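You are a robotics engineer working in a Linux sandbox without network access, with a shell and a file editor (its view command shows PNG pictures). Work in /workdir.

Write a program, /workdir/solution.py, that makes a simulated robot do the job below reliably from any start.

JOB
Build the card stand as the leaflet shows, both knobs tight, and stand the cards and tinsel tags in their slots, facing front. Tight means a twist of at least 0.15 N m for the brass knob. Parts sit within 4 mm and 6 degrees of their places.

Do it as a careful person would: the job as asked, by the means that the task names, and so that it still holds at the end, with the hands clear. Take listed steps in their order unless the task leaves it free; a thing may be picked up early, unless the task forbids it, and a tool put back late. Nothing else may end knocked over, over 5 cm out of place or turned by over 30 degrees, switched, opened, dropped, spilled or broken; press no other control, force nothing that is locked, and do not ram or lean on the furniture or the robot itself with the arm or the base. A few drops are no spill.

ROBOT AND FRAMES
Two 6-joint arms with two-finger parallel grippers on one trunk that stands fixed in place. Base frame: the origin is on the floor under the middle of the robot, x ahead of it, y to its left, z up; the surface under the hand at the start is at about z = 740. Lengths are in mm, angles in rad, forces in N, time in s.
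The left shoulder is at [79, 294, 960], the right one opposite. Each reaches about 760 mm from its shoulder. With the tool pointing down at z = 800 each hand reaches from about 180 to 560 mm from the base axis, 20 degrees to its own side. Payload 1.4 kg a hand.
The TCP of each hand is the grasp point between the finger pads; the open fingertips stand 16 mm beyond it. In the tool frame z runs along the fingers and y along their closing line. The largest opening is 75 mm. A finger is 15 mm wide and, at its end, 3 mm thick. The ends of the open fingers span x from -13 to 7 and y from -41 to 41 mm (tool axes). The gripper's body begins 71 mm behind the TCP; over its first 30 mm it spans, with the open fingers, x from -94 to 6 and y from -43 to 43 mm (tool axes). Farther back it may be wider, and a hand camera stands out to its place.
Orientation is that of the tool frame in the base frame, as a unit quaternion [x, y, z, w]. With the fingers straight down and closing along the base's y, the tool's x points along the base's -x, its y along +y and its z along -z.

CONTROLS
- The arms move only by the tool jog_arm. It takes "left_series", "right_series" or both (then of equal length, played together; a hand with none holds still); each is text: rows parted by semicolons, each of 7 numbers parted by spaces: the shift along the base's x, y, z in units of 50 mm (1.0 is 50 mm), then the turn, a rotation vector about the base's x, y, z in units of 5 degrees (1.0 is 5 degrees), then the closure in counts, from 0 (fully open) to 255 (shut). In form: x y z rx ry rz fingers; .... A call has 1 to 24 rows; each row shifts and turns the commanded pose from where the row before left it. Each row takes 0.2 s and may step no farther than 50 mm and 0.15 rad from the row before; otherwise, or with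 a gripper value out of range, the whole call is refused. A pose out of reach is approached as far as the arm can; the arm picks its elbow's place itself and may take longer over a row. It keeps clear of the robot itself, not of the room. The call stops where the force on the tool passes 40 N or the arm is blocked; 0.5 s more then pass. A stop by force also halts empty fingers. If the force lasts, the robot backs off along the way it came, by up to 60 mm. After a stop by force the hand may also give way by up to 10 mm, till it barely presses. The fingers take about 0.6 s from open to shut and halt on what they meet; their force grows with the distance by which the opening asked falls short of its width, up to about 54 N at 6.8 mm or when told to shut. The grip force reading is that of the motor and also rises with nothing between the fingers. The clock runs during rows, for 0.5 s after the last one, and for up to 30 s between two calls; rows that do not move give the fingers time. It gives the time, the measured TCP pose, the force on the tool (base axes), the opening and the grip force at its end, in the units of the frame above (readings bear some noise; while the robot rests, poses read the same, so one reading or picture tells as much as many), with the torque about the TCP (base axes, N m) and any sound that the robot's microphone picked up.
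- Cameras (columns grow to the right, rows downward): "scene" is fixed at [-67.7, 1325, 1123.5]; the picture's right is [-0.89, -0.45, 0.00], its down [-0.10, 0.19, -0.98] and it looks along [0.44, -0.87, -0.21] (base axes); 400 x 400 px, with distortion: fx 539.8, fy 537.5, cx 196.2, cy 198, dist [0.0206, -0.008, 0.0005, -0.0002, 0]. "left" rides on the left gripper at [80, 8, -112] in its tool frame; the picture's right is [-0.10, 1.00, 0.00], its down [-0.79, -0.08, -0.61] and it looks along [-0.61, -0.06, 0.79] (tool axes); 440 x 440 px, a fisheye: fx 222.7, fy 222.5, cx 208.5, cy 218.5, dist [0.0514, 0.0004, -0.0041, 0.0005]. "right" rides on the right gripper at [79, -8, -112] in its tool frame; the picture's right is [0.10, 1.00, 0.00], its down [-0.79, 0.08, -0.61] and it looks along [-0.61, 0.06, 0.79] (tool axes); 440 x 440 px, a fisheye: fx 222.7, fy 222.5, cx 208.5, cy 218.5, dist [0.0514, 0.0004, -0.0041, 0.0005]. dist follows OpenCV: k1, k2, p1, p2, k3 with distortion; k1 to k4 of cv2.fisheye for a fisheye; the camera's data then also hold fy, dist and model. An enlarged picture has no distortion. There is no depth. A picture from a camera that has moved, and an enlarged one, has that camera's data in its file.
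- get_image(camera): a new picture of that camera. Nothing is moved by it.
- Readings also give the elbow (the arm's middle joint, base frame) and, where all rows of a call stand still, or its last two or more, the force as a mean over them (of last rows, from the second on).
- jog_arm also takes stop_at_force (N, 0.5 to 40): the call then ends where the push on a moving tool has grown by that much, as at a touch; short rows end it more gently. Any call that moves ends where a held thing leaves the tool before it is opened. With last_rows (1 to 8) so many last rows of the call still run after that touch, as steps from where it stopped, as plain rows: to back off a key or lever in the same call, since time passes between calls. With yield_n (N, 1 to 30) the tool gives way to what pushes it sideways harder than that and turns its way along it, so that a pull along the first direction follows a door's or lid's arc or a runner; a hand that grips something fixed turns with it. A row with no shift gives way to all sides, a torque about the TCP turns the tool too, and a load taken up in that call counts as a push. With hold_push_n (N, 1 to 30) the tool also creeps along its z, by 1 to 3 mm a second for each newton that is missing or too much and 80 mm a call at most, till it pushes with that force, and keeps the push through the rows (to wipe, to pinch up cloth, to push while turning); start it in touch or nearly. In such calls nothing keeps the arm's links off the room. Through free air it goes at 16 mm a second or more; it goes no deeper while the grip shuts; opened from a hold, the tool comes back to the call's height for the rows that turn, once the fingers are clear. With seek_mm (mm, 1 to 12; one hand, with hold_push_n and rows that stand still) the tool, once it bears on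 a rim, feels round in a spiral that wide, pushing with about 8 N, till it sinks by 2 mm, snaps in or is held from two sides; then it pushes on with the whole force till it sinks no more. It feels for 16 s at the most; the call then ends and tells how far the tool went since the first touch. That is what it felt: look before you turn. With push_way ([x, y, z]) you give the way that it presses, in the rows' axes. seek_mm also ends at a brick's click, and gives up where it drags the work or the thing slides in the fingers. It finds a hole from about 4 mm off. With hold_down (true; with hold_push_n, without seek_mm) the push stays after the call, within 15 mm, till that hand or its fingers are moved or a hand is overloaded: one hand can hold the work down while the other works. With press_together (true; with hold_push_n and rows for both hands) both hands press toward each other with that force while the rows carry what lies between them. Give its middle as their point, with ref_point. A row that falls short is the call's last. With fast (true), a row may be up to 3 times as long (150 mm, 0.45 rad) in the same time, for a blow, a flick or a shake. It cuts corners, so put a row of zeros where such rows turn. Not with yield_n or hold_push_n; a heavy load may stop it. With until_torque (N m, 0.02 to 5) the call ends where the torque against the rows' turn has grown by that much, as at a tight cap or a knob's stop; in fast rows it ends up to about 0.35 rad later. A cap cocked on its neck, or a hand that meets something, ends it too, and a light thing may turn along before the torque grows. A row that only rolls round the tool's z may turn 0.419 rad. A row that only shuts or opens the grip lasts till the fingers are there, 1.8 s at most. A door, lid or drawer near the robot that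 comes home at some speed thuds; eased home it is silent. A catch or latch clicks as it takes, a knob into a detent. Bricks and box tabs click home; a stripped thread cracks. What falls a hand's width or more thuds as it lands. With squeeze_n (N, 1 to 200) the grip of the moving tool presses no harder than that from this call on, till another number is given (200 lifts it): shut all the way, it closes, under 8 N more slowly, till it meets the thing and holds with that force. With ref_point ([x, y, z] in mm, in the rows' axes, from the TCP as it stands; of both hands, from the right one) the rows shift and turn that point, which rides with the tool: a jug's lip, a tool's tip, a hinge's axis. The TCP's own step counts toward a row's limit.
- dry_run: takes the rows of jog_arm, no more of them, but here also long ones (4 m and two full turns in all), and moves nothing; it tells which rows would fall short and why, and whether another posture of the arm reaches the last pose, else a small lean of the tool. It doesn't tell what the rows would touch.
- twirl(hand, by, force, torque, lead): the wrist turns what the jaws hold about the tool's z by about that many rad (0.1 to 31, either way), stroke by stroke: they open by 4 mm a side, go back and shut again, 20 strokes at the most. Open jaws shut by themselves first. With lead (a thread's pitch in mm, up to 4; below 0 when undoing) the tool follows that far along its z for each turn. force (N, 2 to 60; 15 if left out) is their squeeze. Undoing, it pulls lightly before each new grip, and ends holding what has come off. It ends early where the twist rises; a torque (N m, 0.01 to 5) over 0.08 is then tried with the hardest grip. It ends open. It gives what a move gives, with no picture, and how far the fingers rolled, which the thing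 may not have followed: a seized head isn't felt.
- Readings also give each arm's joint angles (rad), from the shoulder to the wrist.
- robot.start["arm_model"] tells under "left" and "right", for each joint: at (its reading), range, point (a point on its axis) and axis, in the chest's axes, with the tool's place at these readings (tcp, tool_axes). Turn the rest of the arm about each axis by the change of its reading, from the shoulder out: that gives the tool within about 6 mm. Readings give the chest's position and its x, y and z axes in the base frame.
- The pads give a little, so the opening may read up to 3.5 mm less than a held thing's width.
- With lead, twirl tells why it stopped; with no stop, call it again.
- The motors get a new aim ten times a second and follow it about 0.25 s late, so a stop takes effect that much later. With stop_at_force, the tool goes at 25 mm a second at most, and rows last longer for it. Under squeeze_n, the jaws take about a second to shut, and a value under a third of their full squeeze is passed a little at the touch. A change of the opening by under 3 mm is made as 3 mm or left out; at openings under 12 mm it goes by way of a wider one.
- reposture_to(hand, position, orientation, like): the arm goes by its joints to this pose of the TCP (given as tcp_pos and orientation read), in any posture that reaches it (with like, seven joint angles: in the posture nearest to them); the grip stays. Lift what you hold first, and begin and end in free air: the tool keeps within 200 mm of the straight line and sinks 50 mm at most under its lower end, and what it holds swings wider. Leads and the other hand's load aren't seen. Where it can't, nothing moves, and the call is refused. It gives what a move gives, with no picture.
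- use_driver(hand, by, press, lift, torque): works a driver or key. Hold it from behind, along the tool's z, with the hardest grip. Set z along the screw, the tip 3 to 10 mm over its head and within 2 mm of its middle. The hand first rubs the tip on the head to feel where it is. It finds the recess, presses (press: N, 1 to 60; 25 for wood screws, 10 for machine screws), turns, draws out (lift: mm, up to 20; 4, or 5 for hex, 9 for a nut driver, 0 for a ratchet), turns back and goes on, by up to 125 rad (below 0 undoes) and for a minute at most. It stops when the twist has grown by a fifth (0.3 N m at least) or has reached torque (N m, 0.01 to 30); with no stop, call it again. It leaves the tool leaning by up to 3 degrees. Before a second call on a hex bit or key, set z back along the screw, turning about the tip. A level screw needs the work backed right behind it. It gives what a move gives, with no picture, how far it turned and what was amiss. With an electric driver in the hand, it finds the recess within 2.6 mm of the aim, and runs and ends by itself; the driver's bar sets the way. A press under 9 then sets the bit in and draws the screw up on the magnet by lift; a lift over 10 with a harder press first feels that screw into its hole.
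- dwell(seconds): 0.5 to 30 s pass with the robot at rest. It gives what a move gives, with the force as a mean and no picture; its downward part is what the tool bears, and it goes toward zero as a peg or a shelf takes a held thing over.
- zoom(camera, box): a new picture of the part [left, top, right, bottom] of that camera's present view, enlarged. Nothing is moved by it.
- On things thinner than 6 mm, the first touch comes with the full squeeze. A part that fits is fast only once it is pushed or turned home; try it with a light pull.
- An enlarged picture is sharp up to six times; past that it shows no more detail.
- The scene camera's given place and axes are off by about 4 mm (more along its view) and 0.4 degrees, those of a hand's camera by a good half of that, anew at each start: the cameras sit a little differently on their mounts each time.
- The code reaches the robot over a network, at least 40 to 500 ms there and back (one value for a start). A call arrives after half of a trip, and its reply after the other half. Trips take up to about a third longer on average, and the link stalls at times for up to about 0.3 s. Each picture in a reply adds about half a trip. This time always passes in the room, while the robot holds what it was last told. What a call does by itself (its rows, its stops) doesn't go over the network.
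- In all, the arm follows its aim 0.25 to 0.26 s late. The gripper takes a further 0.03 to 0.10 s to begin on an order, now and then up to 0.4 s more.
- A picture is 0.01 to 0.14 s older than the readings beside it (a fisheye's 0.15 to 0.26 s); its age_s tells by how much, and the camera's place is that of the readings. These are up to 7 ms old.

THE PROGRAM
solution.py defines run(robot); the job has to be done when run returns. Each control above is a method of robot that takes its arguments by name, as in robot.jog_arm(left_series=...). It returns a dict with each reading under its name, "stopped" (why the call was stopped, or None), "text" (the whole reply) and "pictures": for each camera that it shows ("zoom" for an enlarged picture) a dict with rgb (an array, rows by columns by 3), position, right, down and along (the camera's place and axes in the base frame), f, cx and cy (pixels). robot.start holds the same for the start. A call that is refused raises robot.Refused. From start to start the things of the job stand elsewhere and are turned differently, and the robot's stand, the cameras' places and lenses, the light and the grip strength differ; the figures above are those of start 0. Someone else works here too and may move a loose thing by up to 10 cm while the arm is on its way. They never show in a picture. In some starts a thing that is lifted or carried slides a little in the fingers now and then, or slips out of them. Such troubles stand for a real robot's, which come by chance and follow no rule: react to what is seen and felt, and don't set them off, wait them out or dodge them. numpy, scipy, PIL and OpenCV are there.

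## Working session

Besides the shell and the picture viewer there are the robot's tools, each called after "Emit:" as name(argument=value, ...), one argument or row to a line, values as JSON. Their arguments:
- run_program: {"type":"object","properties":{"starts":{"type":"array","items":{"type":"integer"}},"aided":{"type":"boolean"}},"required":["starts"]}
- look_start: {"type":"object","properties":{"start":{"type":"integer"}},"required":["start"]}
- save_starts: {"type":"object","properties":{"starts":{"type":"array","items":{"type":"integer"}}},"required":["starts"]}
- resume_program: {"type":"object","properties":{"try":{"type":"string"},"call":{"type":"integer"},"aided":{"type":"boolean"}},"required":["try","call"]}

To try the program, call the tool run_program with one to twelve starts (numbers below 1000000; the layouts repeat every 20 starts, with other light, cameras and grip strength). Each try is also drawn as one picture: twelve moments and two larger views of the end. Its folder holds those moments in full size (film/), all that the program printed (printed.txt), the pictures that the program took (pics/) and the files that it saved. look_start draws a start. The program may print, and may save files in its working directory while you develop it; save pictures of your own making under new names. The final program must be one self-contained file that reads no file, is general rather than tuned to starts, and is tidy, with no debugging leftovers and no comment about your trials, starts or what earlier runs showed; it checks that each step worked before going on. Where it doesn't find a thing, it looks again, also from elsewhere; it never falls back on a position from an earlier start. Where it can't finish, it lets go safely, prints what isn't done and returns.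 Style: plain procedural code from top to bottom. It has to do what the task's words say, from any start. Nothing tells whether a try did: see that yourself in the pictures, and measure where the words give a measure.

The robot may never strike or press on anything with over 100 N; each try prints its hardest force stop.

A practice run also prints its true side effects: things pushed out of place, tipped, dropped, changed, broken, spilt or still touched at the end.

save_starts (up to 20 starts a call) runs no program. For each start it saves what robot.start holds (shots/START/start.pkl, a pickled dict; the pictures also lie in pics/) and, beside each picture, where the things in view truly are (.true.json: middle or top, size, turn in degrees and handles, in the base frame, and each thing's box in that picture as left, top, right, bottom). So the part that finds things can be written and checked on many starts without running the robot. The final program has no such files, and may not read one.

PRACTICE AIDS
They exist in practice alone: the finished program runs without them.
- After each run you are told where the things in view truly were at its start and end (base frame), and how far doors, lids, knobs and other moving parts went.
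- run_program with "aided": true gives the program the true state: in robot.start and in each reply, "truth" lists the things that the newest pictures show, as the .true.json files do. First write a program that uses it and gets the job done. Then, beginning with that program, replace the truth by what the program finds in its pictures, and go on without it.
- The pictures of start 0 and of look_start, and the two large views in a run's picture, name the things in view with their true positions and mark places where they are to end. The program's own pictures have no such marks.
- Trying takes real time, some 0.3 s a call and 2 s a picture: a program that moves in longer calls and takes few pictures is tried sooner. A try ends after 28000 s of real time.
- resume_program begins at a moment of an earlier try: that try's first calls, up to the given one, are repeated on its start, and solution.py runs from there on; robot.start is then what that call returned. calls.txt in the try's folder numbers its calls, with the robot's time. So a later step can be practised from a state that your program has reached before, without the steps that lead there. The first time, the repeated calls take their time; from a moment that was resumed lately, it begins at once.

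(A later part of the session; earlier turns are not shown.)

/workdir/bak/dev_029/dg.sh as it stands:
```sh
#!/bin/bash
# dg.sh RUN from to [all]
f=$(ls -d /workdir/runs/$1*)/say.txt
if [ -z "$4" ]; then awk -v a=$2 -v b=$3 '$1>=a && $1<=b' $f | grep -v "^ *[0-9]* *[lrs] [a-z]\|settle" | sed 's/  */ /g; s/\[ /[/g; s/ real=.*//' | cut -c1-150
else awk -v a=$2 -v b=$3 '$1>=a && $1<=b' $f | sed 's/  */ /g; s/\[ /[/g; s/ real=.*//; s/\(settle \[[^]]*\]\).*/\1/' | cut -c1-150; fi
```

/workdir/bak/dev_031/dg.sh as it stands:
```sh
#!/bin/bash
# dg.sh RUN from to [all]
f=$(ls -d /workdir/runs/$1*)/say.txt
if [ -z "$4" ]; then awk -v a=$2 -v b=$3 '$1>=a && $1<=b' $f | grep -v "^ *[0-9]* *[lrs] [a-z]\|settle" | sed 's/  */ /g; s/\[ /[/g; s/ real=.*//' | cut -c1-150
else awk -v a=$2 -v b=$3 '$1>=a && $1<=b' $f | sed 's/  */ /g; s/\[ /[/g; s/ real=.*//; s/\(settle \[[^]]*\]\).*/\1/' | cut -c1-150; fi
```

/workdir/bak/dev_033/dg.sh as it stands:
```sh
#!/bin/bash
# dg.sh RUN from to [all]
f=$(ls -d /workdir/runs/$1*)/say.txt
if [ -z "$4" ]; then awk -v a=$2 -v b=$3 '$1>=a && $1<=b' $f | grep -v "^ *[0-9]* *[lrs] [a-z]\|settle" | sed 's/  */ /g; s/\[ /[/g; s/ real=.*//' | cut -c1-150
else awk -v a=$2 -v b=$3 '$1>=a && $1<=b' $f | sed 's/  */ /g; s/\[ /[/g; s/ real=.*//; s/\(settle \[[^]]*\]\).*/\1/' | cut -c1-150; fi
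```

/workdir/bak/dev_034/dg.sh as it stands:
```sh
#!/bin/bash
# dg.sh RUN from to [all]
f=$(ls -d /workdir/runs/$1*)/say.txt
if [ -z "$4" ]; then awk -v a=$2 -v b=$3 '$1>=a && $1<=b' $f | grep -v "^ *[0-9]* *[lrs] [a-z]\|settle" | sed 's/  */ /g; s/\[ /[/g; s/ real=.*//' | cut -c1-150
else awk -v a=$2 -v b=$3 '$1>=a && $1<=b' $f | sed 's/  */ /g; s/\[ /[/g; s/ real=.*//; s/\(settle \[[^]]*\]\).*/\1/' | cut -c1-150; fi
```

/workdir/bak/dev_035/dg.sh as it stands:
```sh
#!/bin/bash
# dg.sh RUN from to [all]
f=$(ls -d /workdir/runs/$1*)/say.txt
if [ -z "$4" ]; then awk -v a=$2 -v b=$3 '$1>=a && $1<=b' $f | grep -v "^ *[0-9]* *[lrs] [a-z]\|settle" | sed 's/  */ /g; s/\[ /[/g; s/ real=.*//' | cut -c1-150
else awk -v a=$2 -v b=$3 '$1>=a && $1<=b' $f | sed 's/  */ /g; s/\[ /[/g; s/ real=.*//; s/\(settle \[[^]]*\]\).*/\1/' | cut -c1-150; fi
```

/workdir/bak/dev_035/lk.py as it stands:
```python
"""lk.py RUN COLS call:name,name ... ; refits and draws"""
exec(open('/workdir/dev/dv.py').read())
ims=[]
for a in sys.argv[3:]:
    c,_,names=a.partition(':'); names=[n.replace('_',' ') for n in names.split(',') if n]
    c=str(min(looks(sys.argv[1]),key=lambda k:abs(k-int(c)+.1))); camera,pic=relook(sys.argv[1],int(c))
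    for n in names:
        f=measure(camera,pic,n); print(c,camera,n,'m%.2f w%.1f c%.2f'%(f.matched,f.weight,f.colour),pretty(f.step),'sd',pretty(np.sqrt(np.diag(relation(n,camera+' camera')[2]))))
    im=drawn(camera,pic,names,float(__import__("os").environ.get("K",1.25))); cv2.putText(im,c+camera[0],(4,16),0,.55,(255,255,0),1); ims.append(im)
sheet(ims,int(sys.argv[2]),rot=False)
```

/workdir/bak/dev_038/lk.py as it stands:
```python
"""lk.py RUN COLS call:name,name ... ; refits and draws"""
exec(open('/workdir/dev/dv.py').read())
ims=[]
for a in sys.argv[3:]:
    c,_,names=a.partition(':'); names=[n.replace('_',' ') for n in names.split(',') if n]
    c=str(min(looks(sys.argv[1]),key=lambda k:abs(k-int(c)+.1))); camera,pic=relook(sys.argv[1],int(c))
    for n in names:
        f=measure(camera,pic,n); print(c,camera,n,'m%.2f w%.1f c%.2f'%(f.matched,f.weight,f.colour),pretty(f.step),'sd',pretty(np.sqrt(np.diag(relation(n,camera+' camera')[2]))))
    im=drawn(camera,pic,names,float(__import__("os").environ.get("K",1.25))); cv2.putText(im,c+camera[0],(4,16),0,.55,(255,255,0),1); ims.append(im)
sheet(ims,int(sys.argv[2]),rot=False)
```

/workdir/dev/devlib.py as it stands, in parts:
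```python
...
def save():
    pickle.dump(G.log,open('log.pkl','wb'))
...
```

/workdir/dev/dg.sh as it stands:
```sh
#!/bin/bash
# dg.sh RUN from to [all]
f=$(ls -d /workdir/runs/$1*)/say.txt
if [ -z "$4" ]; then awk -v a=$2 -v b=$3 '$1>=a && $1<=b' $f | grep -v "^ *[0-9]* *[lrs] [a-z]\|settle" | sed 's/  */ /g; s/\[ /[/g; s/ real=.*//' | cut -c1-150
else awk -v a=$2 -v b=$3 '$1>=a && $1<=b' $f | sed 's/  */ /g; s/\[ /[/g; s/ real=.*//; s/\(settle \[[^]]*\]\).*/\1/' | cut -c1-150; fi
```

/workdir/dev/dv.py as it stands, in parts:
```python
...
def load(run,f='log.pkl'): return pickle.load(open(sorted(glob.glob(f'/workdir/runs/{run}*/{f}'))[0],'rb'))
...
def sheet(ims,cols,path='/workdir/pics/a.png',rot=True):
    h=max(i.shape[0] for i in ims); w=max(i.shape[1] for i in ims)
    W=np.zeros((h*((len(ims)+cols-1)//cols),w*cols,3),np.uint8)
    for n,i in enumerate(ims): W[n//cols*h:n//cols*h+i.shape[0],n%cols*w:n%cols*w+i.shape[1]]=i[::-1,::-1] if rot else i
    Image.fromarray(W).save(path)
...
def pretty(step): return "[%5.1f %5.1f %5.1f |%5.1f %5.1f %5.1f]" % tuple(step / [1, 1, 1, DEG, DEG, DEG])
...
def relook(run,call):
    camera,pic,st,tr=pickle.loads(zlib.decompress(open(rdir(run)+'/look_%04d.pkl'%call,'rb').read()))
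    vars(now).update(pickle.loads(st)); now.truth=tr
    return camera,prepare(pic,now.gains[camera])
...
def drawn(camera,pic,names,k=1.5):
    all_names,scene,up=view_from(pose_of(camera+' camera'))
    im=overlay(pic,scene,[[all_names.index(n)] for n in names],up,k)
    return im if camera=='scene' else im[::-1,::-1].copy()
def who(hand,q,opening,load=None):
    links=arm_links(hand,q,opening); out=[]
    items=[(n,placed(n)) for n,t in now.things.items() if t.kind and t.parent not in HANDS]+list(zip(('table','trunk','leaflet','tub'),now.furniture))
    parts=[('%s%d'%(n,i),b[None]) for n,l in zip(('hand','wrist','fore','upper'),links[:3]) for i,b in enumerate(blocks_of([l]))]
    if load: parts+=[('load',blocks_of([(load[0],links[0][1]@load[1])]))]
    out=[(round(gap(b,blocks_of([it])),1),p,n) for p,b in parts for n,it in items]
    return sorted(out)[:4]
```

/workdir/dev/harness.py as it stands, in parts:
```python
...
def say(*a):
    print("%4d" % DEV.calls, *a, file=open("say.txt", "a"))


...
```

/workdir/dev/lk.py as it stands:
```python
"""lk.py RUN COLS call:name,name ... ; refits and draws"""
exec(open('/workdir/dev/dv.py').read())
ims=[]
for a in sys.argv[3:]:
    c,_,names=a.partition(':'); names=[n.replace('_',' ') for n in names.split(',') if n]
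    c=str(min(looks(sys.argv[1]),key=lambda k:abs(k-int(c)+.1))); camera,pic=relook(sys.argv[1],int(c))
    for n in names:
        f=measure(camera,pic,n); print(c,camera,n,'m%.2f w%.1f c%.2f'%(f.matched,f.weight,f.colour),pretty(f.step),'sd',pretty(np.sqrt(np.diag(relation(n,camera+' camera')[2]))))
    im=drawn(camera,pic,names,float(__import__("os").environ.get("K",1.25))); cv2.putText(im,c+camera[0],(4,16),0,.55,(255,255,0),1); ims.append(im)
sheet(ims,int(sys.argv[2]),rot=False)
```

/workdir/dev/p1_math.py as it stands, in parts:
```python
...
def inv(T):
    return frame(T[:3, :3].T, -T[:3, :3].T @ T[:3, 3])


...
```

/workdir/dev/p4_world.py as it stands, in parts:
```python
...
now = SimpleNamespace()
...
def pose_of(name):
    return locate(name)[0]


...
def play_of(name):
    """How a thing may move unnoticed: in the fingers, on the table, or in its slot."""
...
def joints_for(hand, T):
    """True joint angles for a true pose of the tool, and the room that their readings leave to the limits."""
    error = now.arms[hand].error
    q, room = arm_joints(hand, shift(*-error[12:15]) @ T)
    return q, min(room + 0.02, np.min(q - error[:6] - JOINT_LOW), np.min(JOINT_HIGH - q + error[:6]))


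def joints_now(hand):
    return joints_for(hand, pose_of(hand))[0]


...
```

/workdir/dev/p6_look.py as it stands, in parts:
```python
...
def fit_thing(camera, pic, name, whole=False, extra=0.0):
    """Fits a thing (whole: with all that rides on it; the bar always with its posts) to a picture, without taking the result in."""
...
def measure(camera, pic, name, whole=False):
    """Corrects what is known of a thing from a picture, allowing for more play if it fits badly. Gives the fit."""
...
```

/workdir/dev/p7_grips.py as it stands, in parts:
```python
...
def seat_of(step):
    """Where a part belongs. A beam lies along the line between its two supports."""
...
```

```bash
cd /workdir/dev; K=1.0 python3 lk.py 038_start105 3 699:bar,winter_card 700:bar,winter_card 694:bar,winter_card; cp ../pics/a.png ../pics/b.png; K=1.0 python3 lk.py 038_start100 3 710:bar,winter_card 711:bar,winter_card 729:bar,winter_card; python3 -c "
from PIL import Image
a,b=Image.open('../pics/b.png'),Image.open('../pics/a.png'); c=Image.new('RGB',(a.width,a.height*2)); c.paste(a,(0,0)); c.paste(b,(0,a.height)); c.save('../pics/a.png')"; ./dg.sh 038_start105 682 701 all
```

```text
699 right bar m0.97 w15.9 c0.60 [  0.4  -0.6  -0.3 |  0.0   0.0   0.2] sd [  0.3   0.8   0.5 |  0.2   0.3   0.1]
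699 right winter card m0.79 w8.8 c0.79 [  0.0   1.4   0.7 |  0.7  -0.0  -0.0] sd [  0.2   3.1   1.5 |  1.4   0.2   0.1]
700 left bar m0.82 w34.0 c0.86 [  0.2   0.1   0.0 | -0.0   0.2   0.0] sd [  0.4   0.4   0.4 |  0.1   0.2   0.1]
700 left winter card m0.76 w8.3 c0.93 [  0.0  -0.9  -0.2 | -0.5   0.0   0.0] sd [  0.5   0.9   0.8 |  0.5   0.2   0.2]
692 left bar m0.86 w31.5 c0.88 [  0.2  -0.2  -0.0 | -0.0  -0.0   0.0] sd [  0.4   0.5   0.4 |  0.1   0.3   0.1]
692 left winter card m0.79 w9.3 c0.91 [  0.0  -1.0   0.9 | -0.1  -0.0  -0.0] sd [  0.5   0.8   0.6 |  0.3   0.3   0.2]
710 left bar m0.96 w4.2 c0.97 [ -0.1   0.1   0.4 |  0.0  -0.1   0.0] sd [  0.6   0.3   0.6 |  0.2   0.3   0.2]
710 left winter card m0.00 w0.0 c0.50 [  0.0   0.0   0.0 |  0.0   0.0   0.0] sd [  0.4   2.7   3.0 |  2.1   0.3   0.1]
711 right bar m0.92 w28.8 c0.87 [ -0.1   0.2  -0.0 |  0.0   0.0   0.2] sd [  0.4   0.6   0.4 |  0.1   0.2   0.1]
711 right winter card m0.81 w4.7 c0.86 [  0.2  -2.0   2.6 | -1.9  -0.1   0.1] sd [  0.6   1.8   2.0 |  1.1   0.3   0.2]
729 right bar m0.93 w32.5 c0.89 [  0.6   1.4   1.7 | -0.6   0.1   0.3] sd [  0.5   0.8   0.4 |  0.2   0.3   0.2]
729 right winter card m0.91 w4.5 c0.89 [  0.2  -3.1   3.8 | -2.8  -0.0   0.0] sd [  0.7   1.6   7.2 |  1.0   0.3   0.2]
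 682 == insert right winter card t=1491
 686 r bar m1.00 w15.8 c0.72 [-0.2 0.0 0.3 | 0.0 -0.0 -0.4] 
 686 r winter card m0.79 w11.6 c0.74 [-0.3 0.8 0.4 | 0.1 0.1 0.1] 
 687 l bar m0.89 w32.3 c0.82 [-1.9 -2.4 -1.1 | -0.0 -0.1 -0.2] 
 687 l winter card m0.74 w13.9 c0.93 [-0.1 0.2 2.5 | 0.0 -0.1 -0.1] 
 687 doubt 1.256510526937677
 688 l bar m0.95 w33.8 c0.84 [0.1 -0.0 -0.3 | -0.0 -0.2 -0.1] 
 688 l winter card m0.87 w 9.4 c0.89 [-0.2 0.7 -9.1 | 0.7 0.2 -0.1] 
 688 doubt 1.3847219734822784
 689 l bar m0.93 w21.4 c0.86 [0.1 0.0 -0.1 | -0.0 0.0 -0.0] 
 689 l winter card m0.88 w 9.4 c0.90 [-0.0 -0.0 -0.1 | 0.0 0.1 -0.0] 
 690 settle [3.2 -0.6 1.8 | 0.5 -0.4 0.3]
 691 r bar m1.00 w16.8 c0.68 [-1.5 0.3 0.5 | 0.1 0.2 0.3] 
 691 r winter card m0.79 w10.5 c0.79 [-0.4 1.1 0.7 | 0.1 0.2 0.1] 
 692 l bar m0.86 w31.5 c0.88 [0.2 -0.2 -0.0 | -0.0 -0.0 0.0] 
 692 l winter card m0.79 w 9.3 c0.91 [0.0 -1.0 0.9 | -0.1 -0.0 -0.0] 
 693 settle [2.2 1.3 1.2 | 0.3 -0.5 -0.1]
 694 settle [-2.7 -0.7 -2.5 | -0.3 0.8 -0.2]
 695 settle [-0.1 -0.5 -0.9 | -0.1 0.2 0.1]
 696 glide [-0.9 -83.8 1.6 | 3.2 0.3 -0.0] [1.6 11.6] [-4.8, -0.9, -1.8]
 697 glide [1.9 -92.6 6.4 | 0.3 -0.1 -0.8] [6.4 7.2] [-4.0, -1.7, -2.0]
 698 glide [4.7 3.7 5.6 | 0.7 -1.3 0.0] [4.6 6.7] [-2.0, -0.5, 0.3]
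 699 r bar m0.97 w15.9 c0.60 [0.4 -0.6 -0.3 | 0.0 0.0 0.2] 
 699 r winter card m0.79 w 8.8 c0.79 [0.0 1.4 0.7 | 0.7 -0.0 -0.0] 
 700 l bar m0.82 w34.0 c0.86 [0.2 0.1 0.0 | -0.0 0.2 0.0] 
 700 l winter card m0.76 w 8.3 c0.93 [0.0 -0.9 -0.2 | -0.5 0.0 0.0] 
 700 seated? winter card [4.4 4.2 6.2 | 0.7 -1.4 -0.1] [5. 7.3]
 701 glide [2.0 2.6 29.1 | 0.5 -0.7 0.3] [28.4 29.8] [-4.0, -1.4, -1.8]
```

View /workdir/pics/a.png

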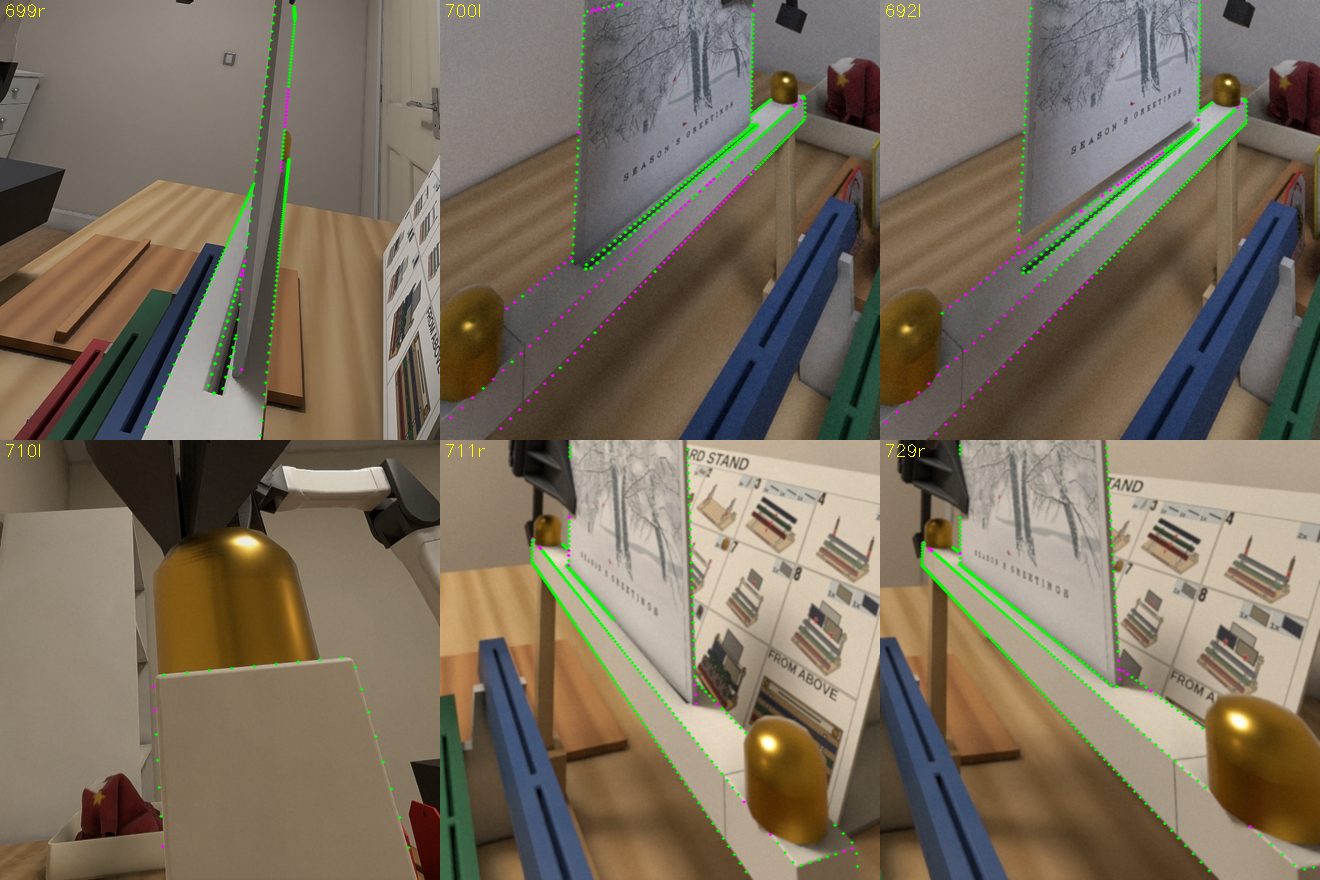

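```bash
cd /workdir/dev; cat > e2.py <<'EOF'
exec(open('/workdir/dev/dv.py').read())
ims=[]
for c in (687,688):
    camera,pic=relook('038_start105',c); measure(camera,pic,'bar')
    ims.append(drawn(camera,pic,['winter card'],1.0))
    for sc in (0,2,12):
        f=fit_thing(camera,pic,'winter card',extra=sc*play_of('winter card')); print(c,sc,'m%.2f w%.1f'%(f.matched,f.weight),pretty(f.step),'sd',pretty(np.sqrt(np.diag(f.cov))))
    measure(camera,pic,'winter card'); ims.append(drawn(camera,pic,['winter card'],1.0))
sheet(ims,4,rot=False)
EOF
python3 e2.py; ./dg.sh 038_start105 656 682 | head -20
```

```text
687 0 m0.74 w13.9 [ -0.1   0.2   2.5 |  0.0  -0.1  -0.1] sd [  0.8   4.3   2.7 |  1.6   0.3   0.3]
687 2 m0.74 w13.9 [ -0.1   0.2   2.5 |  0.0  -0.1  -0.1] sd [  0.8  12.3   5.9 |  5.9   0.4   0.3]
687 12 m0.72 w13.9 [ -0.0   0.3  -2.4 |  0.2  -0.1  -0.1] sd [  0.9  28.5  13.1 | 13.9   0.4   0.4]
688 0 m0.61 w9.3 [ -0.1   0.3  -0.1 |  0.2   0.0  -0.0] sd [  0.7   1.1   0.5 |  0.4   0.3   0.3]
688 2 m0.59 w9.3 [ -0.1   0.3  -0.5 |  0.2   0.0  -0.1] sd [  0.7  11.4   5.3 |  5.7   0.3   0.3]
688 12 m0.87 w9.4 [ -0.2   0.7  -9.1 |  0.7   0.2  -0.1] sd [  0.8  27.7  12.8 | 13.9   0.4   0.3]
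 656 close_on right winter card pad [0. 0. 113.] z [0. 0.3 -1. ]
 661 hand_over right
 666 close_on left winter card pad [0. 44.5 113. ] z [0. -1. -0.3]
 672 hand_over left
 677 close_on right winter card pad [0. -44.5 113. ] z [0. 1. -0.3]
 682 == insert right winter card t=1491
```

View /workdir/pics/a.png

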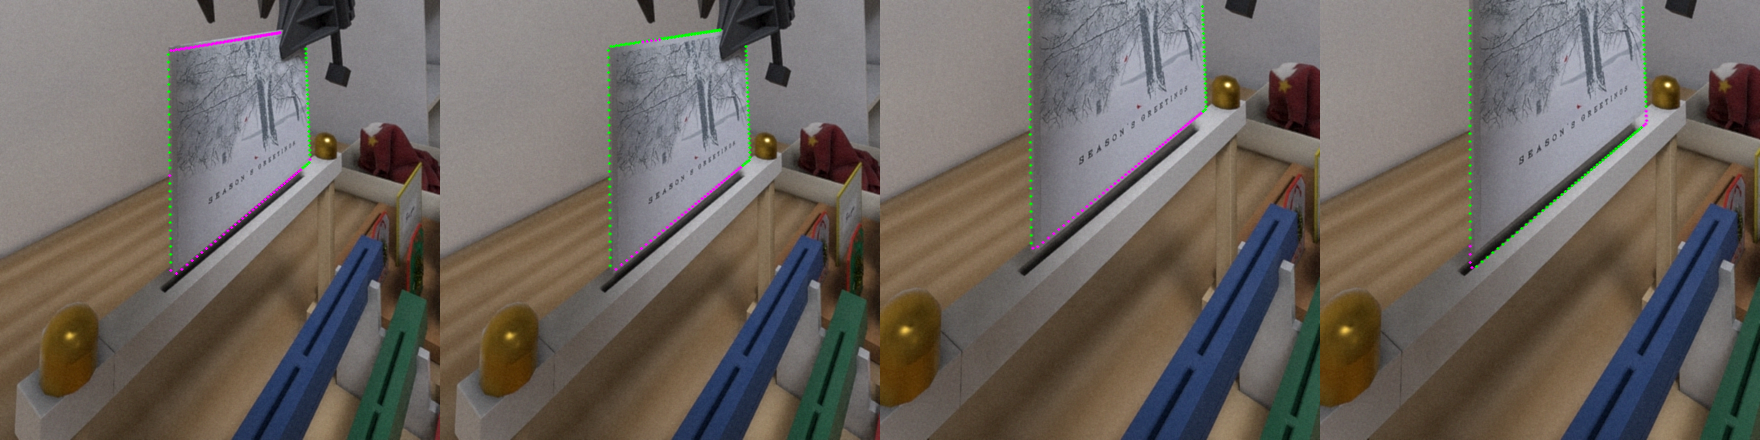

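```bash
cd /workdir/dev; ./dg.sh 038_start98 677 735 | cut -c1-110
```

```text
 677 seated? winter card [-0.4 0.5 0.8 | 0.3 -2.8 0.3] [0.3 1.2]
 677 == do_step navy card t=1401
 679 close_on right navy card pad [0. -56. 94.] z [0. 0.3 -1. ]
 683 hand_over right
 688 close_on left navy card pad [0. 35. 94.] z [0. -0.5 -0.9]
 693 == insert left navy card t=1437
 697 doubt 1.0093242271914782
 699 doubt 0.6784658916605371
 705 glide [8.7 61.1 26.1 | -6.4 -2.6 0.5] [41.7 26.1] [0.7, 2.1, 9.0]
 706 glide [6.8 -5.0 29.6 | -2.0 -1.5 0.0] [31.9 27.2] [0.1, 0.1, 2.2]
 713 glide [6.6 61.8 24.9 | -6.5 -2.1 0.6] [40.7 24.9] [2.0, 4.0, 8.7]
 714 glide [4.6 -4.6 27.5 | -1.8 -1.0 0.1] [29.7 25.3] [-1.0, 0.7, 1.1]
 721 glide [8.3 61.6 23.7 | -6.1 -2.3 0.7] [38.6 23.7] [1.4, 2.8, 7.4]
 722 glide [1.5 -2.3 24.8 | -0.5 -0.4 -0.0] [25.4 24.1] [-1.0, -0.7, -1.7]
 726 doubt 0.6145570300899059
 726 doubt 0.6145570300899059
 730 glide [-1.0 61.4 14.0 | -5.5 0.1 0.3] [27.5 14. ] [-0.1, 1.0, 4.9]
 731 glide [3.7 -1.3 27.8 | -0.5 -0.5 0.1] [28.4 27.2] [-1.1, -0.4, -1.7]
```

```bash
cd /workdir/dev; ./dg.sh 038_start98 693 707 all | cut -c1-100; python3 - <<'EOF'
exec(open('/workdir/dev/dv.py').read())
camera,pic=relook('038_start98',702)
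q=joints_now('left'); print(who('left',q,2), np.degrees(q), pose_of('left'))
step=now.steps['navy card']
T=seat_of(step)@inv(now.things['navy card'].pose)
print(who('left',joints_for('left',T)[0],14))
EOF
K=1.0 python3 lk.py 038_start98 3 696:blue_rail,navy_card 702:blue_rail,navy_card 703:blue_rail,navy_card
```

```text
 693 == insert left navy card t=1437
 696 l blue rail m0.95 w21.6 c0.75 [-0.5 0.0 0.1 | -0.0 0.0 0.1] 
 696 l navy card m0.17 w15.4 c0.26 [0.6 -2.1 1.5 | -0.5 -0.3 0.2] BAD
 697 r blue rail m0.97 w35.3 c0.87 [1.1 -1.5 -0.7 | 0.2 0.0 -0.4] 
 697 r navy card m1.00 w34.1 c0.63 [0.2 -0.9 0.7 | 0.1 0.2 0.5] 
 697 doubt 1.0093242271914782
 699 r blue rail m0.88 w44.5 c0.64 [0.7 -0.3 -0.1 | 0.0 0.1 0.2] 
 699 r navy card m0.63 w21.0 c0.53 [1.1 0.6 -0.2 | 0.0 0.5 0.8] 
 699 doubt 0.6784658916605371
 700 settle [1.6 -0.2 0.5 | 0.5 0.2 -0.5]
 701 l blue rail m0.78 w27.6 c0.73 [0.2 0.2 -0.3 | 0.1 -0.5 0.0] 
 701 l navy card m0.51 w19.4 c0.46 [0.2 6.3 17.1 | 1.4 0.3 -0.1] 
 702 r blue rail m0.81 w42.6 c0.75 [0.1 0.1 0.1 | 0.1 0.0 0.0] 
 702 r navy card m0.65 w17.1 c0.53 [0.4 -6.9 -2.5 | -0.8 -0.1 0.1] 
 703 settle [-8.2 5.0 -8.6 | 1.6 2.1 -0.2]
 704 settle [-7.1 3.4 -8.3 | 1.0 2.0 0.2]
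 705 glide [8.7 61.1 26.1 | -6.4 -2.6 0.5] [41.7 26.1] [0.7, 2.1, 9.0]
 706 glide [6.8 -5.0 29.6 | -2.0 -1.5 0.0] [31.9 27.2] [0.1, 0.1, 2.2]
 707 settle [-6.8 4.1 -8.9 | 1.3 2.1 -0.1]
[(np.float64(27.7), 'hand5', 'knob 0'), (np.float64(31.6), 'hand4', 'knob 0'), (np.float64(33.3), 'hand4', 'bar'), (np.float64(33.7), 'hand6', 'knob 0')] [-8.36 24.13 86.8  70.7  55.2  82.14] [[ -0.    -1.     0.06 446.33]
 [ -0.82  -0.03  -0.57 223.24]
 [  0.57  -0.05  -0.82 983.09]
 [  0.     0.     0.     1.  ]]
[(np.float64(7.6), 'hand6', 'knob 0'), (np.float64(8.7), 'hand5', 'knob 0'), (np.float64(16.4), 'hand5', 'bar'), (np.float64(17.8), 'hand0', 'knob 0')]
696 left blue rail m0.95 w21.6 c0.75 [ -0.5   0.0   0.1 | -0.0   0.0   0.1] sd [  0.4   1.1   1.0 |  0.3   0.5   0.2]
696 left navy card m0.17 w15.4 c0.26 [  0.6  -2.1   1.5 | -0.5  -0.3   0.2] sd [  1.3   4.5   3.3 |  1.9   0.7   0.7]
702 right blue rail m0.81 w42.6 c0.75 [  0.1   0.1   0.1 |  0.1   0.0   0.0] sd [  0.2   0.7   0.5 |  0.2   0.3   0.1]
702 right navy card m0.65 w17.1 c0.53 [  0.4  -6.9  -2.5 | -0.8  -0.1   0.1] sd [  0.4   4.8   2.9 |  2.5   0.2   0.2]
702 right blue rail m0.81 w42.6 c0.75 [  0.1   0.1   0.1 |  0.1   0.0   0.0] sd [  0.2   0.7   0.5 |  0.2   0.3   0.1]
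702 right navy card m0.65 w17.1 c0.53 [  0.4  -6.9  -2.5 | -0.8  -0.1   0.1] sd [  0.4   4.8   2.9 |  2.5   0.2   0.2]
```

View /workdir/pics/a.png

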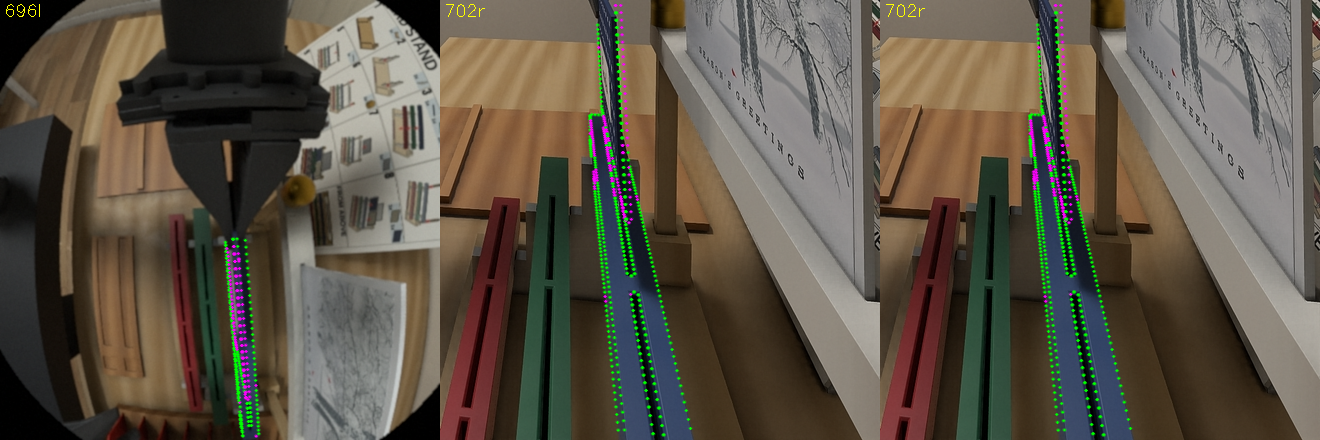

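```bash
cd /workdir/dev; python3 - <<'EOF'
import glob,re,numpy as np,pickle,zlib,types
out=[]
for d in sorted(glob.glob('/workdir/runs/03[458]_*')):
    L=[l for l in open(d+'/say.txt')]
    for i,l in enumerate(L):
        m=re.match(r' *(\d+)    ([lr]) (.*?) +m([\d.]+) w *([\d.]+) c([\d.]+) \[(.*)\|(.*)\] *(BAD)?',l)
        if not m or m[9]: continue
        s=np.array(m[7].split(),float); r=np.array(m[8].split(),float)
        if m[3] in('base','rack','post tray') or not(np.abs(s).max()>5.5 or np.abs(r[:2]).max()>5): continue
        try: st=pickle.loads(pickle.loads(zlib.decompress(open(d+'/look_%04d.pkl'%int(m[1]),'rb').read()))[2])
        except Exception: continue
        par=st['things'][m[3]].parent
        if par not in('left','right'): continue
        out.append((m[3].split()[-1] if 'card' in m[3] or 'rail' in m[3] else m[3].split()[0],'own' if par[0]==m[2] else 'oth',d[-12:].replace('start',''),m[1],float(m[4]),m[5],s,r))
from collections import Counter
print(Counter((o[0],o[1],'hi' if o[4]>.8 else 'mid' if o[4]>.72 else 'lo') for o in out))
for o in sorted(out,key=lambda o:o[:4]):
    if o[0] in('card','tag','side','knob') or o[4]<.73: print(*o)
EOF
python3 - <<'EOF'
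import pickle,glob,numpy as np
for d in sorted(glob.glob('/workdir/runs/03[58]_*'))[:12]:
    log=pickle.load(open(d+'/log.pkl','rb'))
    w=[(r[h+'_width'],r[h+'_grip_force']) for c,n,k,r in log if n=='jog_arm' for h in('left','right') if r.get(h+'_width',99)<3]
    if w: print(d[-9:],np.percentile([a for a,b in w],[0,5,50,95,100]).round(2),np.percentile([b for a,b in w],[5,50,95]).round(1))
    for c,n,k,r in log:
        if r.get('stopped') and 'left the tool' in r['stopped']: print('   slip',c,r['left_width'],r['right_width'],r['left_grip_force'],r['right_grip_force'])
EOF
```

```text
Counter({('card', 'oth', 'hi'): 29, ('card', 'own', 'lo'): 20, ('rail', 'oth', 'hi'): 14, ('card', 'oth', 'lo'): 10, ('card', 'own', 'mid'): 9, ('post', 'oth', 'lo'): 9, ('post', 'oth', 'hi'): 9, ('post', 'own', 'hi'): 8, ('card', 'oth', 'mid'): 6, ('card', 'own', 'hi'): 5, ('post', 'own', 'lo'): 4, ('bar', 'oth', 'hi'): 3, ('post', 'oth', 'mid'): 2, ('rail', 'own', 'hi'): 1, ('side', 'oth', 'hi'): 1, ('side', 'oth', 'mid'): 1, ('tag', 'oth', 'hi'): 1, ('side', 'own', 'lo'): 1, ('post', 'own', 'mid'): 1})
card oth /034_82 745 0.95 32.4 [ 1.1 -3.9  9.4] [-2.1 -0.5 -0.7]
card oth /034_82 754 0.7 37.7 [ -0.1   3.9 -20.6] [ 3.5  0.2 -0.4]
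card oth /034_82 765 1.0 24.9 [-0.3 10.1 -9.7] [ 7.4  0.1 -0.1]
card oth /034_85 718 0.48 26.1 [  0.2  31.7 -14.3] [11.8 -0.  -0. ]
card oth /034_85 722 0.97 25.0 [-0.1 22.7  0.6] [ 7.2 -0.1  0.1]
card oth /034_85 757 0.98 28.6 [-0.6 34.9 -6.2] [12.5  0.1  0.3]
card oth /035_91 795 0.87 28.2 [ 0.6 -9.   2.9] [-2.1  0.1  0.6]
card oth /035_91 797 1.0 24.9 [ 1.1  9.4 -3. ] [ 2.2 -0.5  0.3]
card oth /035_91 800 0.85 26.1 [0.  6.2 3.6] [ 0.5 -0.  -0.2]
card oth /035_93 716 0.61 27.1 [ 0.4 17.5 -3.4] [11.2 -0.2  0.1]
card oth /038_96 966 0.99 10.6 [-2.7 -7.5  1.2] [-2.5  0.1  0.1]
card oth /038_97 1094 0.93 34.9 [ -0.6   5.6 -20.1] [ 5.7  0.4 -0.1]
card oth /038_97 1098 0.7 33.6 [ 0.3 10.8 -6.6] [7.5 0.1 0. ]
card oth /038_97 807 0.99 37.6 [ -1.2 -16.4  -6.7] [-3.7  0.3 -0.2]
card oth /038_97 817 0.67 34.4 [-0.3  7.  -6.9] [3.7 0.2 0.3]
card oth /038_97 822 0.94 35.7 [ -0.2 -15.4  -0.2] [-7.6 -0.1 -0.2]
card oth /038_97 829 0.66 27.7 [-0.2  7.6 -1.5] [3.5 0.  0.2]
card oth /038_97 833 0.84 34.2 [-0.1  0.4 -8.9] [ 0.1 -0.1  0.1]
card oth /038_97 839 0.92 26.9 [ 0.2  9.  -8.4] [ 4.1 -0.   0.2]
card oth /038_98 702 0.65 17.1 [ 0.4 -6.9 -2.5] [-0.8 -0.1  0.1]
card oth /038_98 726 1.0 38.0 [-0.5 11.6 -7.5] [-2.  -0.2 -0.1]
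card oth /038_98 734 0.89 25.8 [-0.   6.5  4.2] [ 0.9 -0.1 -0.1]
card oth /038_98 754 0.81 34.9 [  1.4  -9.2 -14.3] [-0.5 -0.4  0.2]
card oth /038_98 756 0.94 28.5 [-1.   7.1  0.7] [-0.6 -0.   0.3]
card oth /038_98 786 0.68 38.5 [-0.6  5.7 -1.4] [3.1 0.1 0.1]
card oth /038_98 790 0.93 37.9 [ -0.2 -10.5  -5.6] [-6.9 -0.1 -0.2]
card oth /038_98 801 0.87 37.9 [  0.5  -0.7 -11.4] [-0.2 -0.1 -0. ]
card oth /038_98 808 0.76 37.3 [-0.9 13.1  2.1] [7.9 0.1 0.1]
card oth /038_98 813 0.89 37.9 [  0.2  -0.1 -10.1] [-0.1 -0.1  0. ]
card oth /038_98 847 0.76 28.0 [-0.1 10.2 -0.5] [ 6.8 -0.1  0.1]
card oth /038_98 853 0.75 38.1 [ 0.1 -4.  -6.7] [ 0.  -0.4  0.2]
card oth /038_98 896 0.7 38.5 [-0.4  8.4  3.3] [5.2 0.1 0.1]
card oth /038_98 901 0.76 34.5 [  0.5 -10.5  -7.5] [-6.2 -0.2 -0. ]
card oth /038_98 908 0.89 28.1 [-0.3 16.7 -1.5] [ 9.  -0.   0.4]
card oth /038_99 774 0.71 36.3 [-0.4  7.4  2.5] [ 6.4 -0.2  0.2]
card oth /038_99 804 0.94 40.1 [ -0.1  12.1 -24.4] [ 7.7 -0.5  0.1]
card oth /038_99 813 0.93 29.5 [ -0.3  15.5 -11.5] [ 8.5 -0.1  0.4]
card oth 035_102 920 0.95 27.6 [ -0.3  -2.6 -14.3] [-1.6  0.1 -0. ]
card oth 035_107 774 0.73 27.1 [-0.  -5.6  3.9] [-2.8 -0.3  0.3]
card oth 035_107 776 0.97 30.4 [-1.4  5.7 -3.1] [ 2.9 -0.5 -0. ]
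card oth 038_100 798 0.88 37.5 [  1.1   9.9 -13.6] [ 6.3 -0.6 -0.2]
card oth 038_103 842 0.84 8.5 [-0.1 -2.6 -8.2] [-3.6  0.1 -0.2]
card oth 038_103 865 0.76 10.6 [0.2 0.7 7.6] [ 1.7  0.  -0.1]
card oth 038_105 688 0.87 9.4 [-0.2  0.7 -9.1] [ 0.7  0.2 -0.1]
card oth 038_105 732 0.95 8.5 [0.  0.2 6.9] [ 0. -0.  0.]
card own /034_82 744 0.79 17.6 [-0.6  1.1 16. ] [-1.6  0.9 -0.1]
card own /034_82 764 0.71 14.5 [ 0.1 -9.   7.6] [-8.  -0.1 -0. ]
card own /034_85 717 0.84 14.4 [  0.  -34.7  14.7] [-9.6  0.1 -0.1]
card own /034_85 721 0.85 18.2 [  0.  -16.7   9.2] [-6.7  0.1 -0.2]
card own /034_85 756 0.85 13.5 [ -0.2 -33.8  15.8] [-10.7   0.1  -0.2]
card own /035_88 778 0.85 8.1 [ 0.1 -6.9 -9.8] [-5.9 -0.2  0.2]
card own /035_91 799 0.53 15.9 [-0.9 -6.4 -6.5] [ 0.4  0.2 -0.2]
card own /035_93 715 0.5 16.4 [ -0.6 -15.9  11.9] [-11.7   0.4  -0.1]
card own /038_97 1093 0.76 25.0 [ 0.2 -1.6 23.8] [-6.3  0.2 -0.2]
card own /038_97 1097 0.53 21.4 [-0.2 -8.3 10.1] [-7.7  0.2 -0.1]
card own /038_97 806 0.73 24.9 [ 1.8 18.2  8.3] [ 5.2 -0.1  0.5]
card own /038_97 816 0.69 27.2 [-1.2 -6.4 22.3] [-3.6  0.7 -0.3]
card own /038_97 821 0.57 27.8 [  0.3  16.2 -10.9] [ 7.9 -0.1  0.1]
card own /038_97 828 0.7 24.8 [-0.4 -6.8 11.8] [-3.5  0.3 -0.2]
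card own /038_97 838 0.68 24.0 [-0.3 -7.9 12.4] [-3.8  0.1 -0.1]
card own /038_98 701 0.51 19.4 [ 0.2  6.3 17.1] [ 1.4  0.3 -0.1]
card own /038_98 709 0.77 20.2 [-1.3 -7.2 -2. ] [ 4.6  0.3 -0.3]
card own /038_98 733 0.74 19.5 [-0.9 -4.7 13. ] [-0.2  0.4 -0.2]
card own /038_98 761 0.61 18.7 [-0.2 -8.4  9.5] [-5.2  0.2 -0.1]
card own /038_98 769 0.68 18.6 [-0.6 -3.5 21. ] [-1.8  0.3 -0.1]
card own /038_98 777 0.7 19.2 [-0.1  7.9 -8.7] [ 6.4 -0.   0. ]
card own /038_98 789 0.69 20.4 [-0.1  9.2 -9.1] [ 6.3 -0.   0.1]
card own /038_98 795 0.73 16.2 [-0.2 -3.1 11.2] [-3.3  0.1 -0.1]
card own /038_98 807 0.65 15.4 [ -0.1 -10.5  11.2] [-7.4  0.1 -0.1]
card own /038_98 846 0.73 15.5 [-0.2 -8.9  9.7] [-6.3  0.  -0.1]
card own /038_98 895 0.75 15.7 [-0.2 -8.2  8.1] [-5.3  0.1 -0.1]
card own /038_98 900 0.65 20.0 [ 0.   8.5 -8.3] [ 6.  -0.   0.1]
card own /038_98 907 0.64 15.3 [ -0.2 -13.7  12.3] [-8.6  0.1 -0.1]
card own /038_99 773 0.66 22.1 [-0.4 -7.2 13.2] [-6.7  1.1  0.4]
card own /038_99 803 0.72 21.6 [-0.2 -7.9 13.5] [-7.   0.1 -0.1]
card own /038_99 812 0.55 23.8 [ -0.3 -12.7  16.5] [-8.6  0.1 -0.3]
card own 035_102 898 0.85 17.6 [-0.7  1.7 16.6] [-1.4  0.9 -0.3]
card own 035_107 779 0.77 29.5 [ 0.2  6.8 -1.3] [ 2.3 -0.   0.1]
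card own 038_100 797 0.67 21.7 [-0.8 -4.5 13.2] [-3.2  1.7  0.7]
post oth /034_83 315 0.61 3.7 [-6.   0.2  0.2] [0.  2.2 0.1]
post oth /034_83 323 0.47 4.0 [-5.8  0.2  0.2] [0.  1.1 0. ]
post oth /035_92 349 0.67 8.4 [-6.1 -1.   0.1] [-0.1  1.6  2. ]
post oth /035_92 392 0.72 6.0 [-11.   -1.2  -0. ] [-0.1  4.4  0. ]
post oth /035_92 405 0.59 5.5 [-31.9   0.   10.1] [ 0.  14.7  0. ]
post oth /035_92 406 0.6 6.5 [-9.1 -0.3  1.8] [0.  5.7 1.9]
post oth /035_92 459 0.54 12.6 [-13.8   6.4   0.8] [0.1 8.1 0.1]
post oth 038_100 211 0.71 9.8 [-6.4 -1.4 -0.5] [0.  2.9 0.2]
post oth 038_103 249 0.64 5.7 [-6.3  0.4  0.8] [ 0.1  2.1 -0.2]
post own /035_92 425 0.64 5.4 [-10.9   0.3   1.4] [-0.1  5.4 -2.9]
post own /035_92 437 0.51 7.5 [-6.1  0.5  0.6] [ 0.1 -0.4 -0.4]
post own /035_92 443 0.49 12.8 [-6.7  0.5  6.5] [ 0.1  3.9 -3. ]
post own /035_92 467 0.54 16.2 [-5.3 -0.2 -5.6] [-0.2  7.1 -2.8]
side oth /035_89 22 0.81 60.8 [-0.2 -6.5  6.4] [-1.  -0.   0.5]
side oth /035_92 42 0.8 28.1 [ 7.  -1.6  1.5] [-0.2  0.1  0.4]
side own 038_106 57 0.72 28.2 [  0.8 -10.4 -12.6] [-5.2 -0.   0.4]
tag oth 038_100 946 0.97 32.8 [-0.1  1.7 -5.8] [-1.  -0.1 -0.6]
_start101 [1.4 1.4 1.5 1.5 1.5] [55.5 56.  56.4]
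_start102 [1.4 1.4 1.4 1.6 1.6] [50.5 51.  51.5]
_start107 [1.4 1.4 1.4 1.4 1.4] [59.5 60.  60.5]
5_start88 [1.5 1.5 1.5 1.5 1.9] [54.6 55.  55.4]
5_start89 [1.4 1.4 1.6 1.6 1.6] [52.5 53.  53.5]
5_start90 [1.5 1.5 1.5 1.5 1.5] [59.5 60.  60.5]
5_start91 [0.  1.5 1.5 1.5 1.5] [57.6 58.  58.5]
   slip 1084 14.4 0.0 0.1 40.0
5_start92 [0. 0. 0. 0. 0.] [41.1 41.6 41.8]
5_start93 [1.5 1.5 1.5 1.5 1.5] [58.6 59.  59.6]
5_start94 [0. 0. 0. 0. 0.] [14.7 14.8 14.8]
_start100 [1.4 1.4 1.4 1.4 2. ] [53.5 54.  54.6]
_start103 [0.  1.4 1.5 1.5 1.6] [50.5 51.  51.5]
   slip 1215 14.4 0.0 0.0 35.9
```

```bash
cd /workdir/dev; python3 - <<'EOF'
import glob,re,numpy as np,pickle
from collections import defaultdict
R=defaultdict(list)
for d in sorted(glob.glob('/workdir/runs/03[458]_*')):
    log={c:(n,k,r) for c,n,k,r in pickle.load(open(d+'/log.pkl','rb'))}
    prev=''
    for l in open(d+'/say.txt'):
        if 'hand_over' in l: prev='h'
        m=re.match(r' *(\d+)   close_on (\w+) (.*) pad',l)
        if not m: continue
        if prev=='h': prev=''; continue
        c,h=int(m[1]),m[2]
        for k in range(c+1,c+9):
            if k in log and log[k][0]=='jog_arm' and log[k][2][h+'_grip_force']>20 and k+1 in log and log[k+1][0]=='jog_arm':
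                a,b=log[k][2],log[k+1][2]
                if b[h+'_grip_force']>20:
                    R[m[3].split()[-1] if 'rail' in m[3] or 'card' in m[3] else m[3].split()[0]].append((b[h+'_tcp_pos'][2]-a[h+'_tcp_pos'][2],b[h+'_contact_force'][2],d[-12:],k+1,np.hypot(*np.subtract(b[h+'_tcp_pos'],a[h+'_tcp_pos'])[:2])))
                break
for k,v in R.items():
    v.sort(); z=[x[0] for x in v]; f=[x[1] for x in v]
    print(k,len(v),np.percentile(z,[0,5,25,50,95]).round(1),'Fz',np.percentile(f,[0,5,50,95]).round(1),'xy',np.percentile([x[4] for x in v],[50,95,100]).round(1)); print('    ',[(round(x[0],1),x[1],x[2],x[3]) for x in v[:4]])
EOF
./dg.sh 038_start95 0 2000 | grep -n -A6 "do_step tag 0" | head -12
```

```text
side 54 [17.6 19.4 21.6 24.3 29.2] Fz [-3.2 -3.  -2.2 -1.4] xy [6.8 8.7 9.2]
     [(17.6, -2.7, '/034_start82', 76), (18.3, -1.2, '035_start102', 69), (18.5, -2.4, '035_start101', 68), (19.9, -1.8, '/034_start81', 71)]
rail 80 [10.3 15.8 18.8 21.  25.7] Fz [-4.  -3.4 -2.7 -1.8] xy [ 7.  10.  21.8]
     [(10.3, -1.8, '/038_start95', 134), (13.1, -1.8, '/034_start83', 168), (13.7, -1.8, '038_start103', 189), (15.4, -2.3, '/034_start83', 104)]
post 50 [16.6 17.6 19.5 21.  26.4] Fz [-2.9 -2.7 -1.8 -0.8] xy [7.7 9.1 9.8]
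     [(16.6, -2.1, '/035_start88', 229), (17.2, -1.4, '038_start106', 215), (17.4, -2.3, '/035_start93', 180), (17.9, -1.7, '/034_start86', 186)]
bar 24 [15.  15.2 17.3 19.5 24.7] Fz [-3.4 -3.4 -2.2 -1.7] xy [7.5 9.  9.2]
     [(15.0, -1.8, '/035_start94', 276), (15.2, -2.1, '/034_start82', 265), (15.4, -2.1, '/034_start83', 389), (15.4, -1.7, '/038_start95', 259)]
knob 48 [12.3 16.4 19.2 24.1 28.6] Fz [-4.5 -3.4 -2.4 -1.1] xy [ 5.9  9.  10.2]
     [(12.3, -1.3, '/038_start99', 554), (15.8, -2.7, '/034_start82', 303), (16.1, -1.9, '035_start102', 369), (16.9, -1.9, '/035_start94', 324)]
card 68 [12.9 18.7 20.8 22.4 31. ] Fz [-2.9 -2.5 -1.8 -1. ] xy [3.9 6.6 7.5]
     [(12.9, -2.0, '/034_start86', 892), (14.6, -2.1, '/038_start95', 727), (18.5, -0.9, '/034_start85', 1112), (18.7, -1.9, '/038_start95', 682)]
tag 114 [11.3 17.6 20.8 23.  29. ] Fz [-9.9 -2.8 -1.8 -0.8] xy [ 4.8  6.7 11.1]
     [(11.3, -7.7, '/038_start95', 790), (15.7, -2.5, '/035_start90', 926), (15.9, -2.1, '038_start100', 978), (16.4, -2.3, '035_start107', 913)]
326: 783 == do_step tag 0 t=1619
327- 786 close_on left tag 0 pad [0. 0. 87.] z [0. -0.3 -1. ]
328- 790 == insert left tag 0 t=1636
329- 794 TROUBLE tag 0 the tag 0 is not seen
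330- 795 refind base
331- 801 STOPPED stopped in row 8 (left hand): the held thing left the tool; the commanded pose is now the measured one
332- 801 TROUBLE tag 0 stopped in row 8 (left hand): the held thing left the tool; the commanded pose is now the measured one
```

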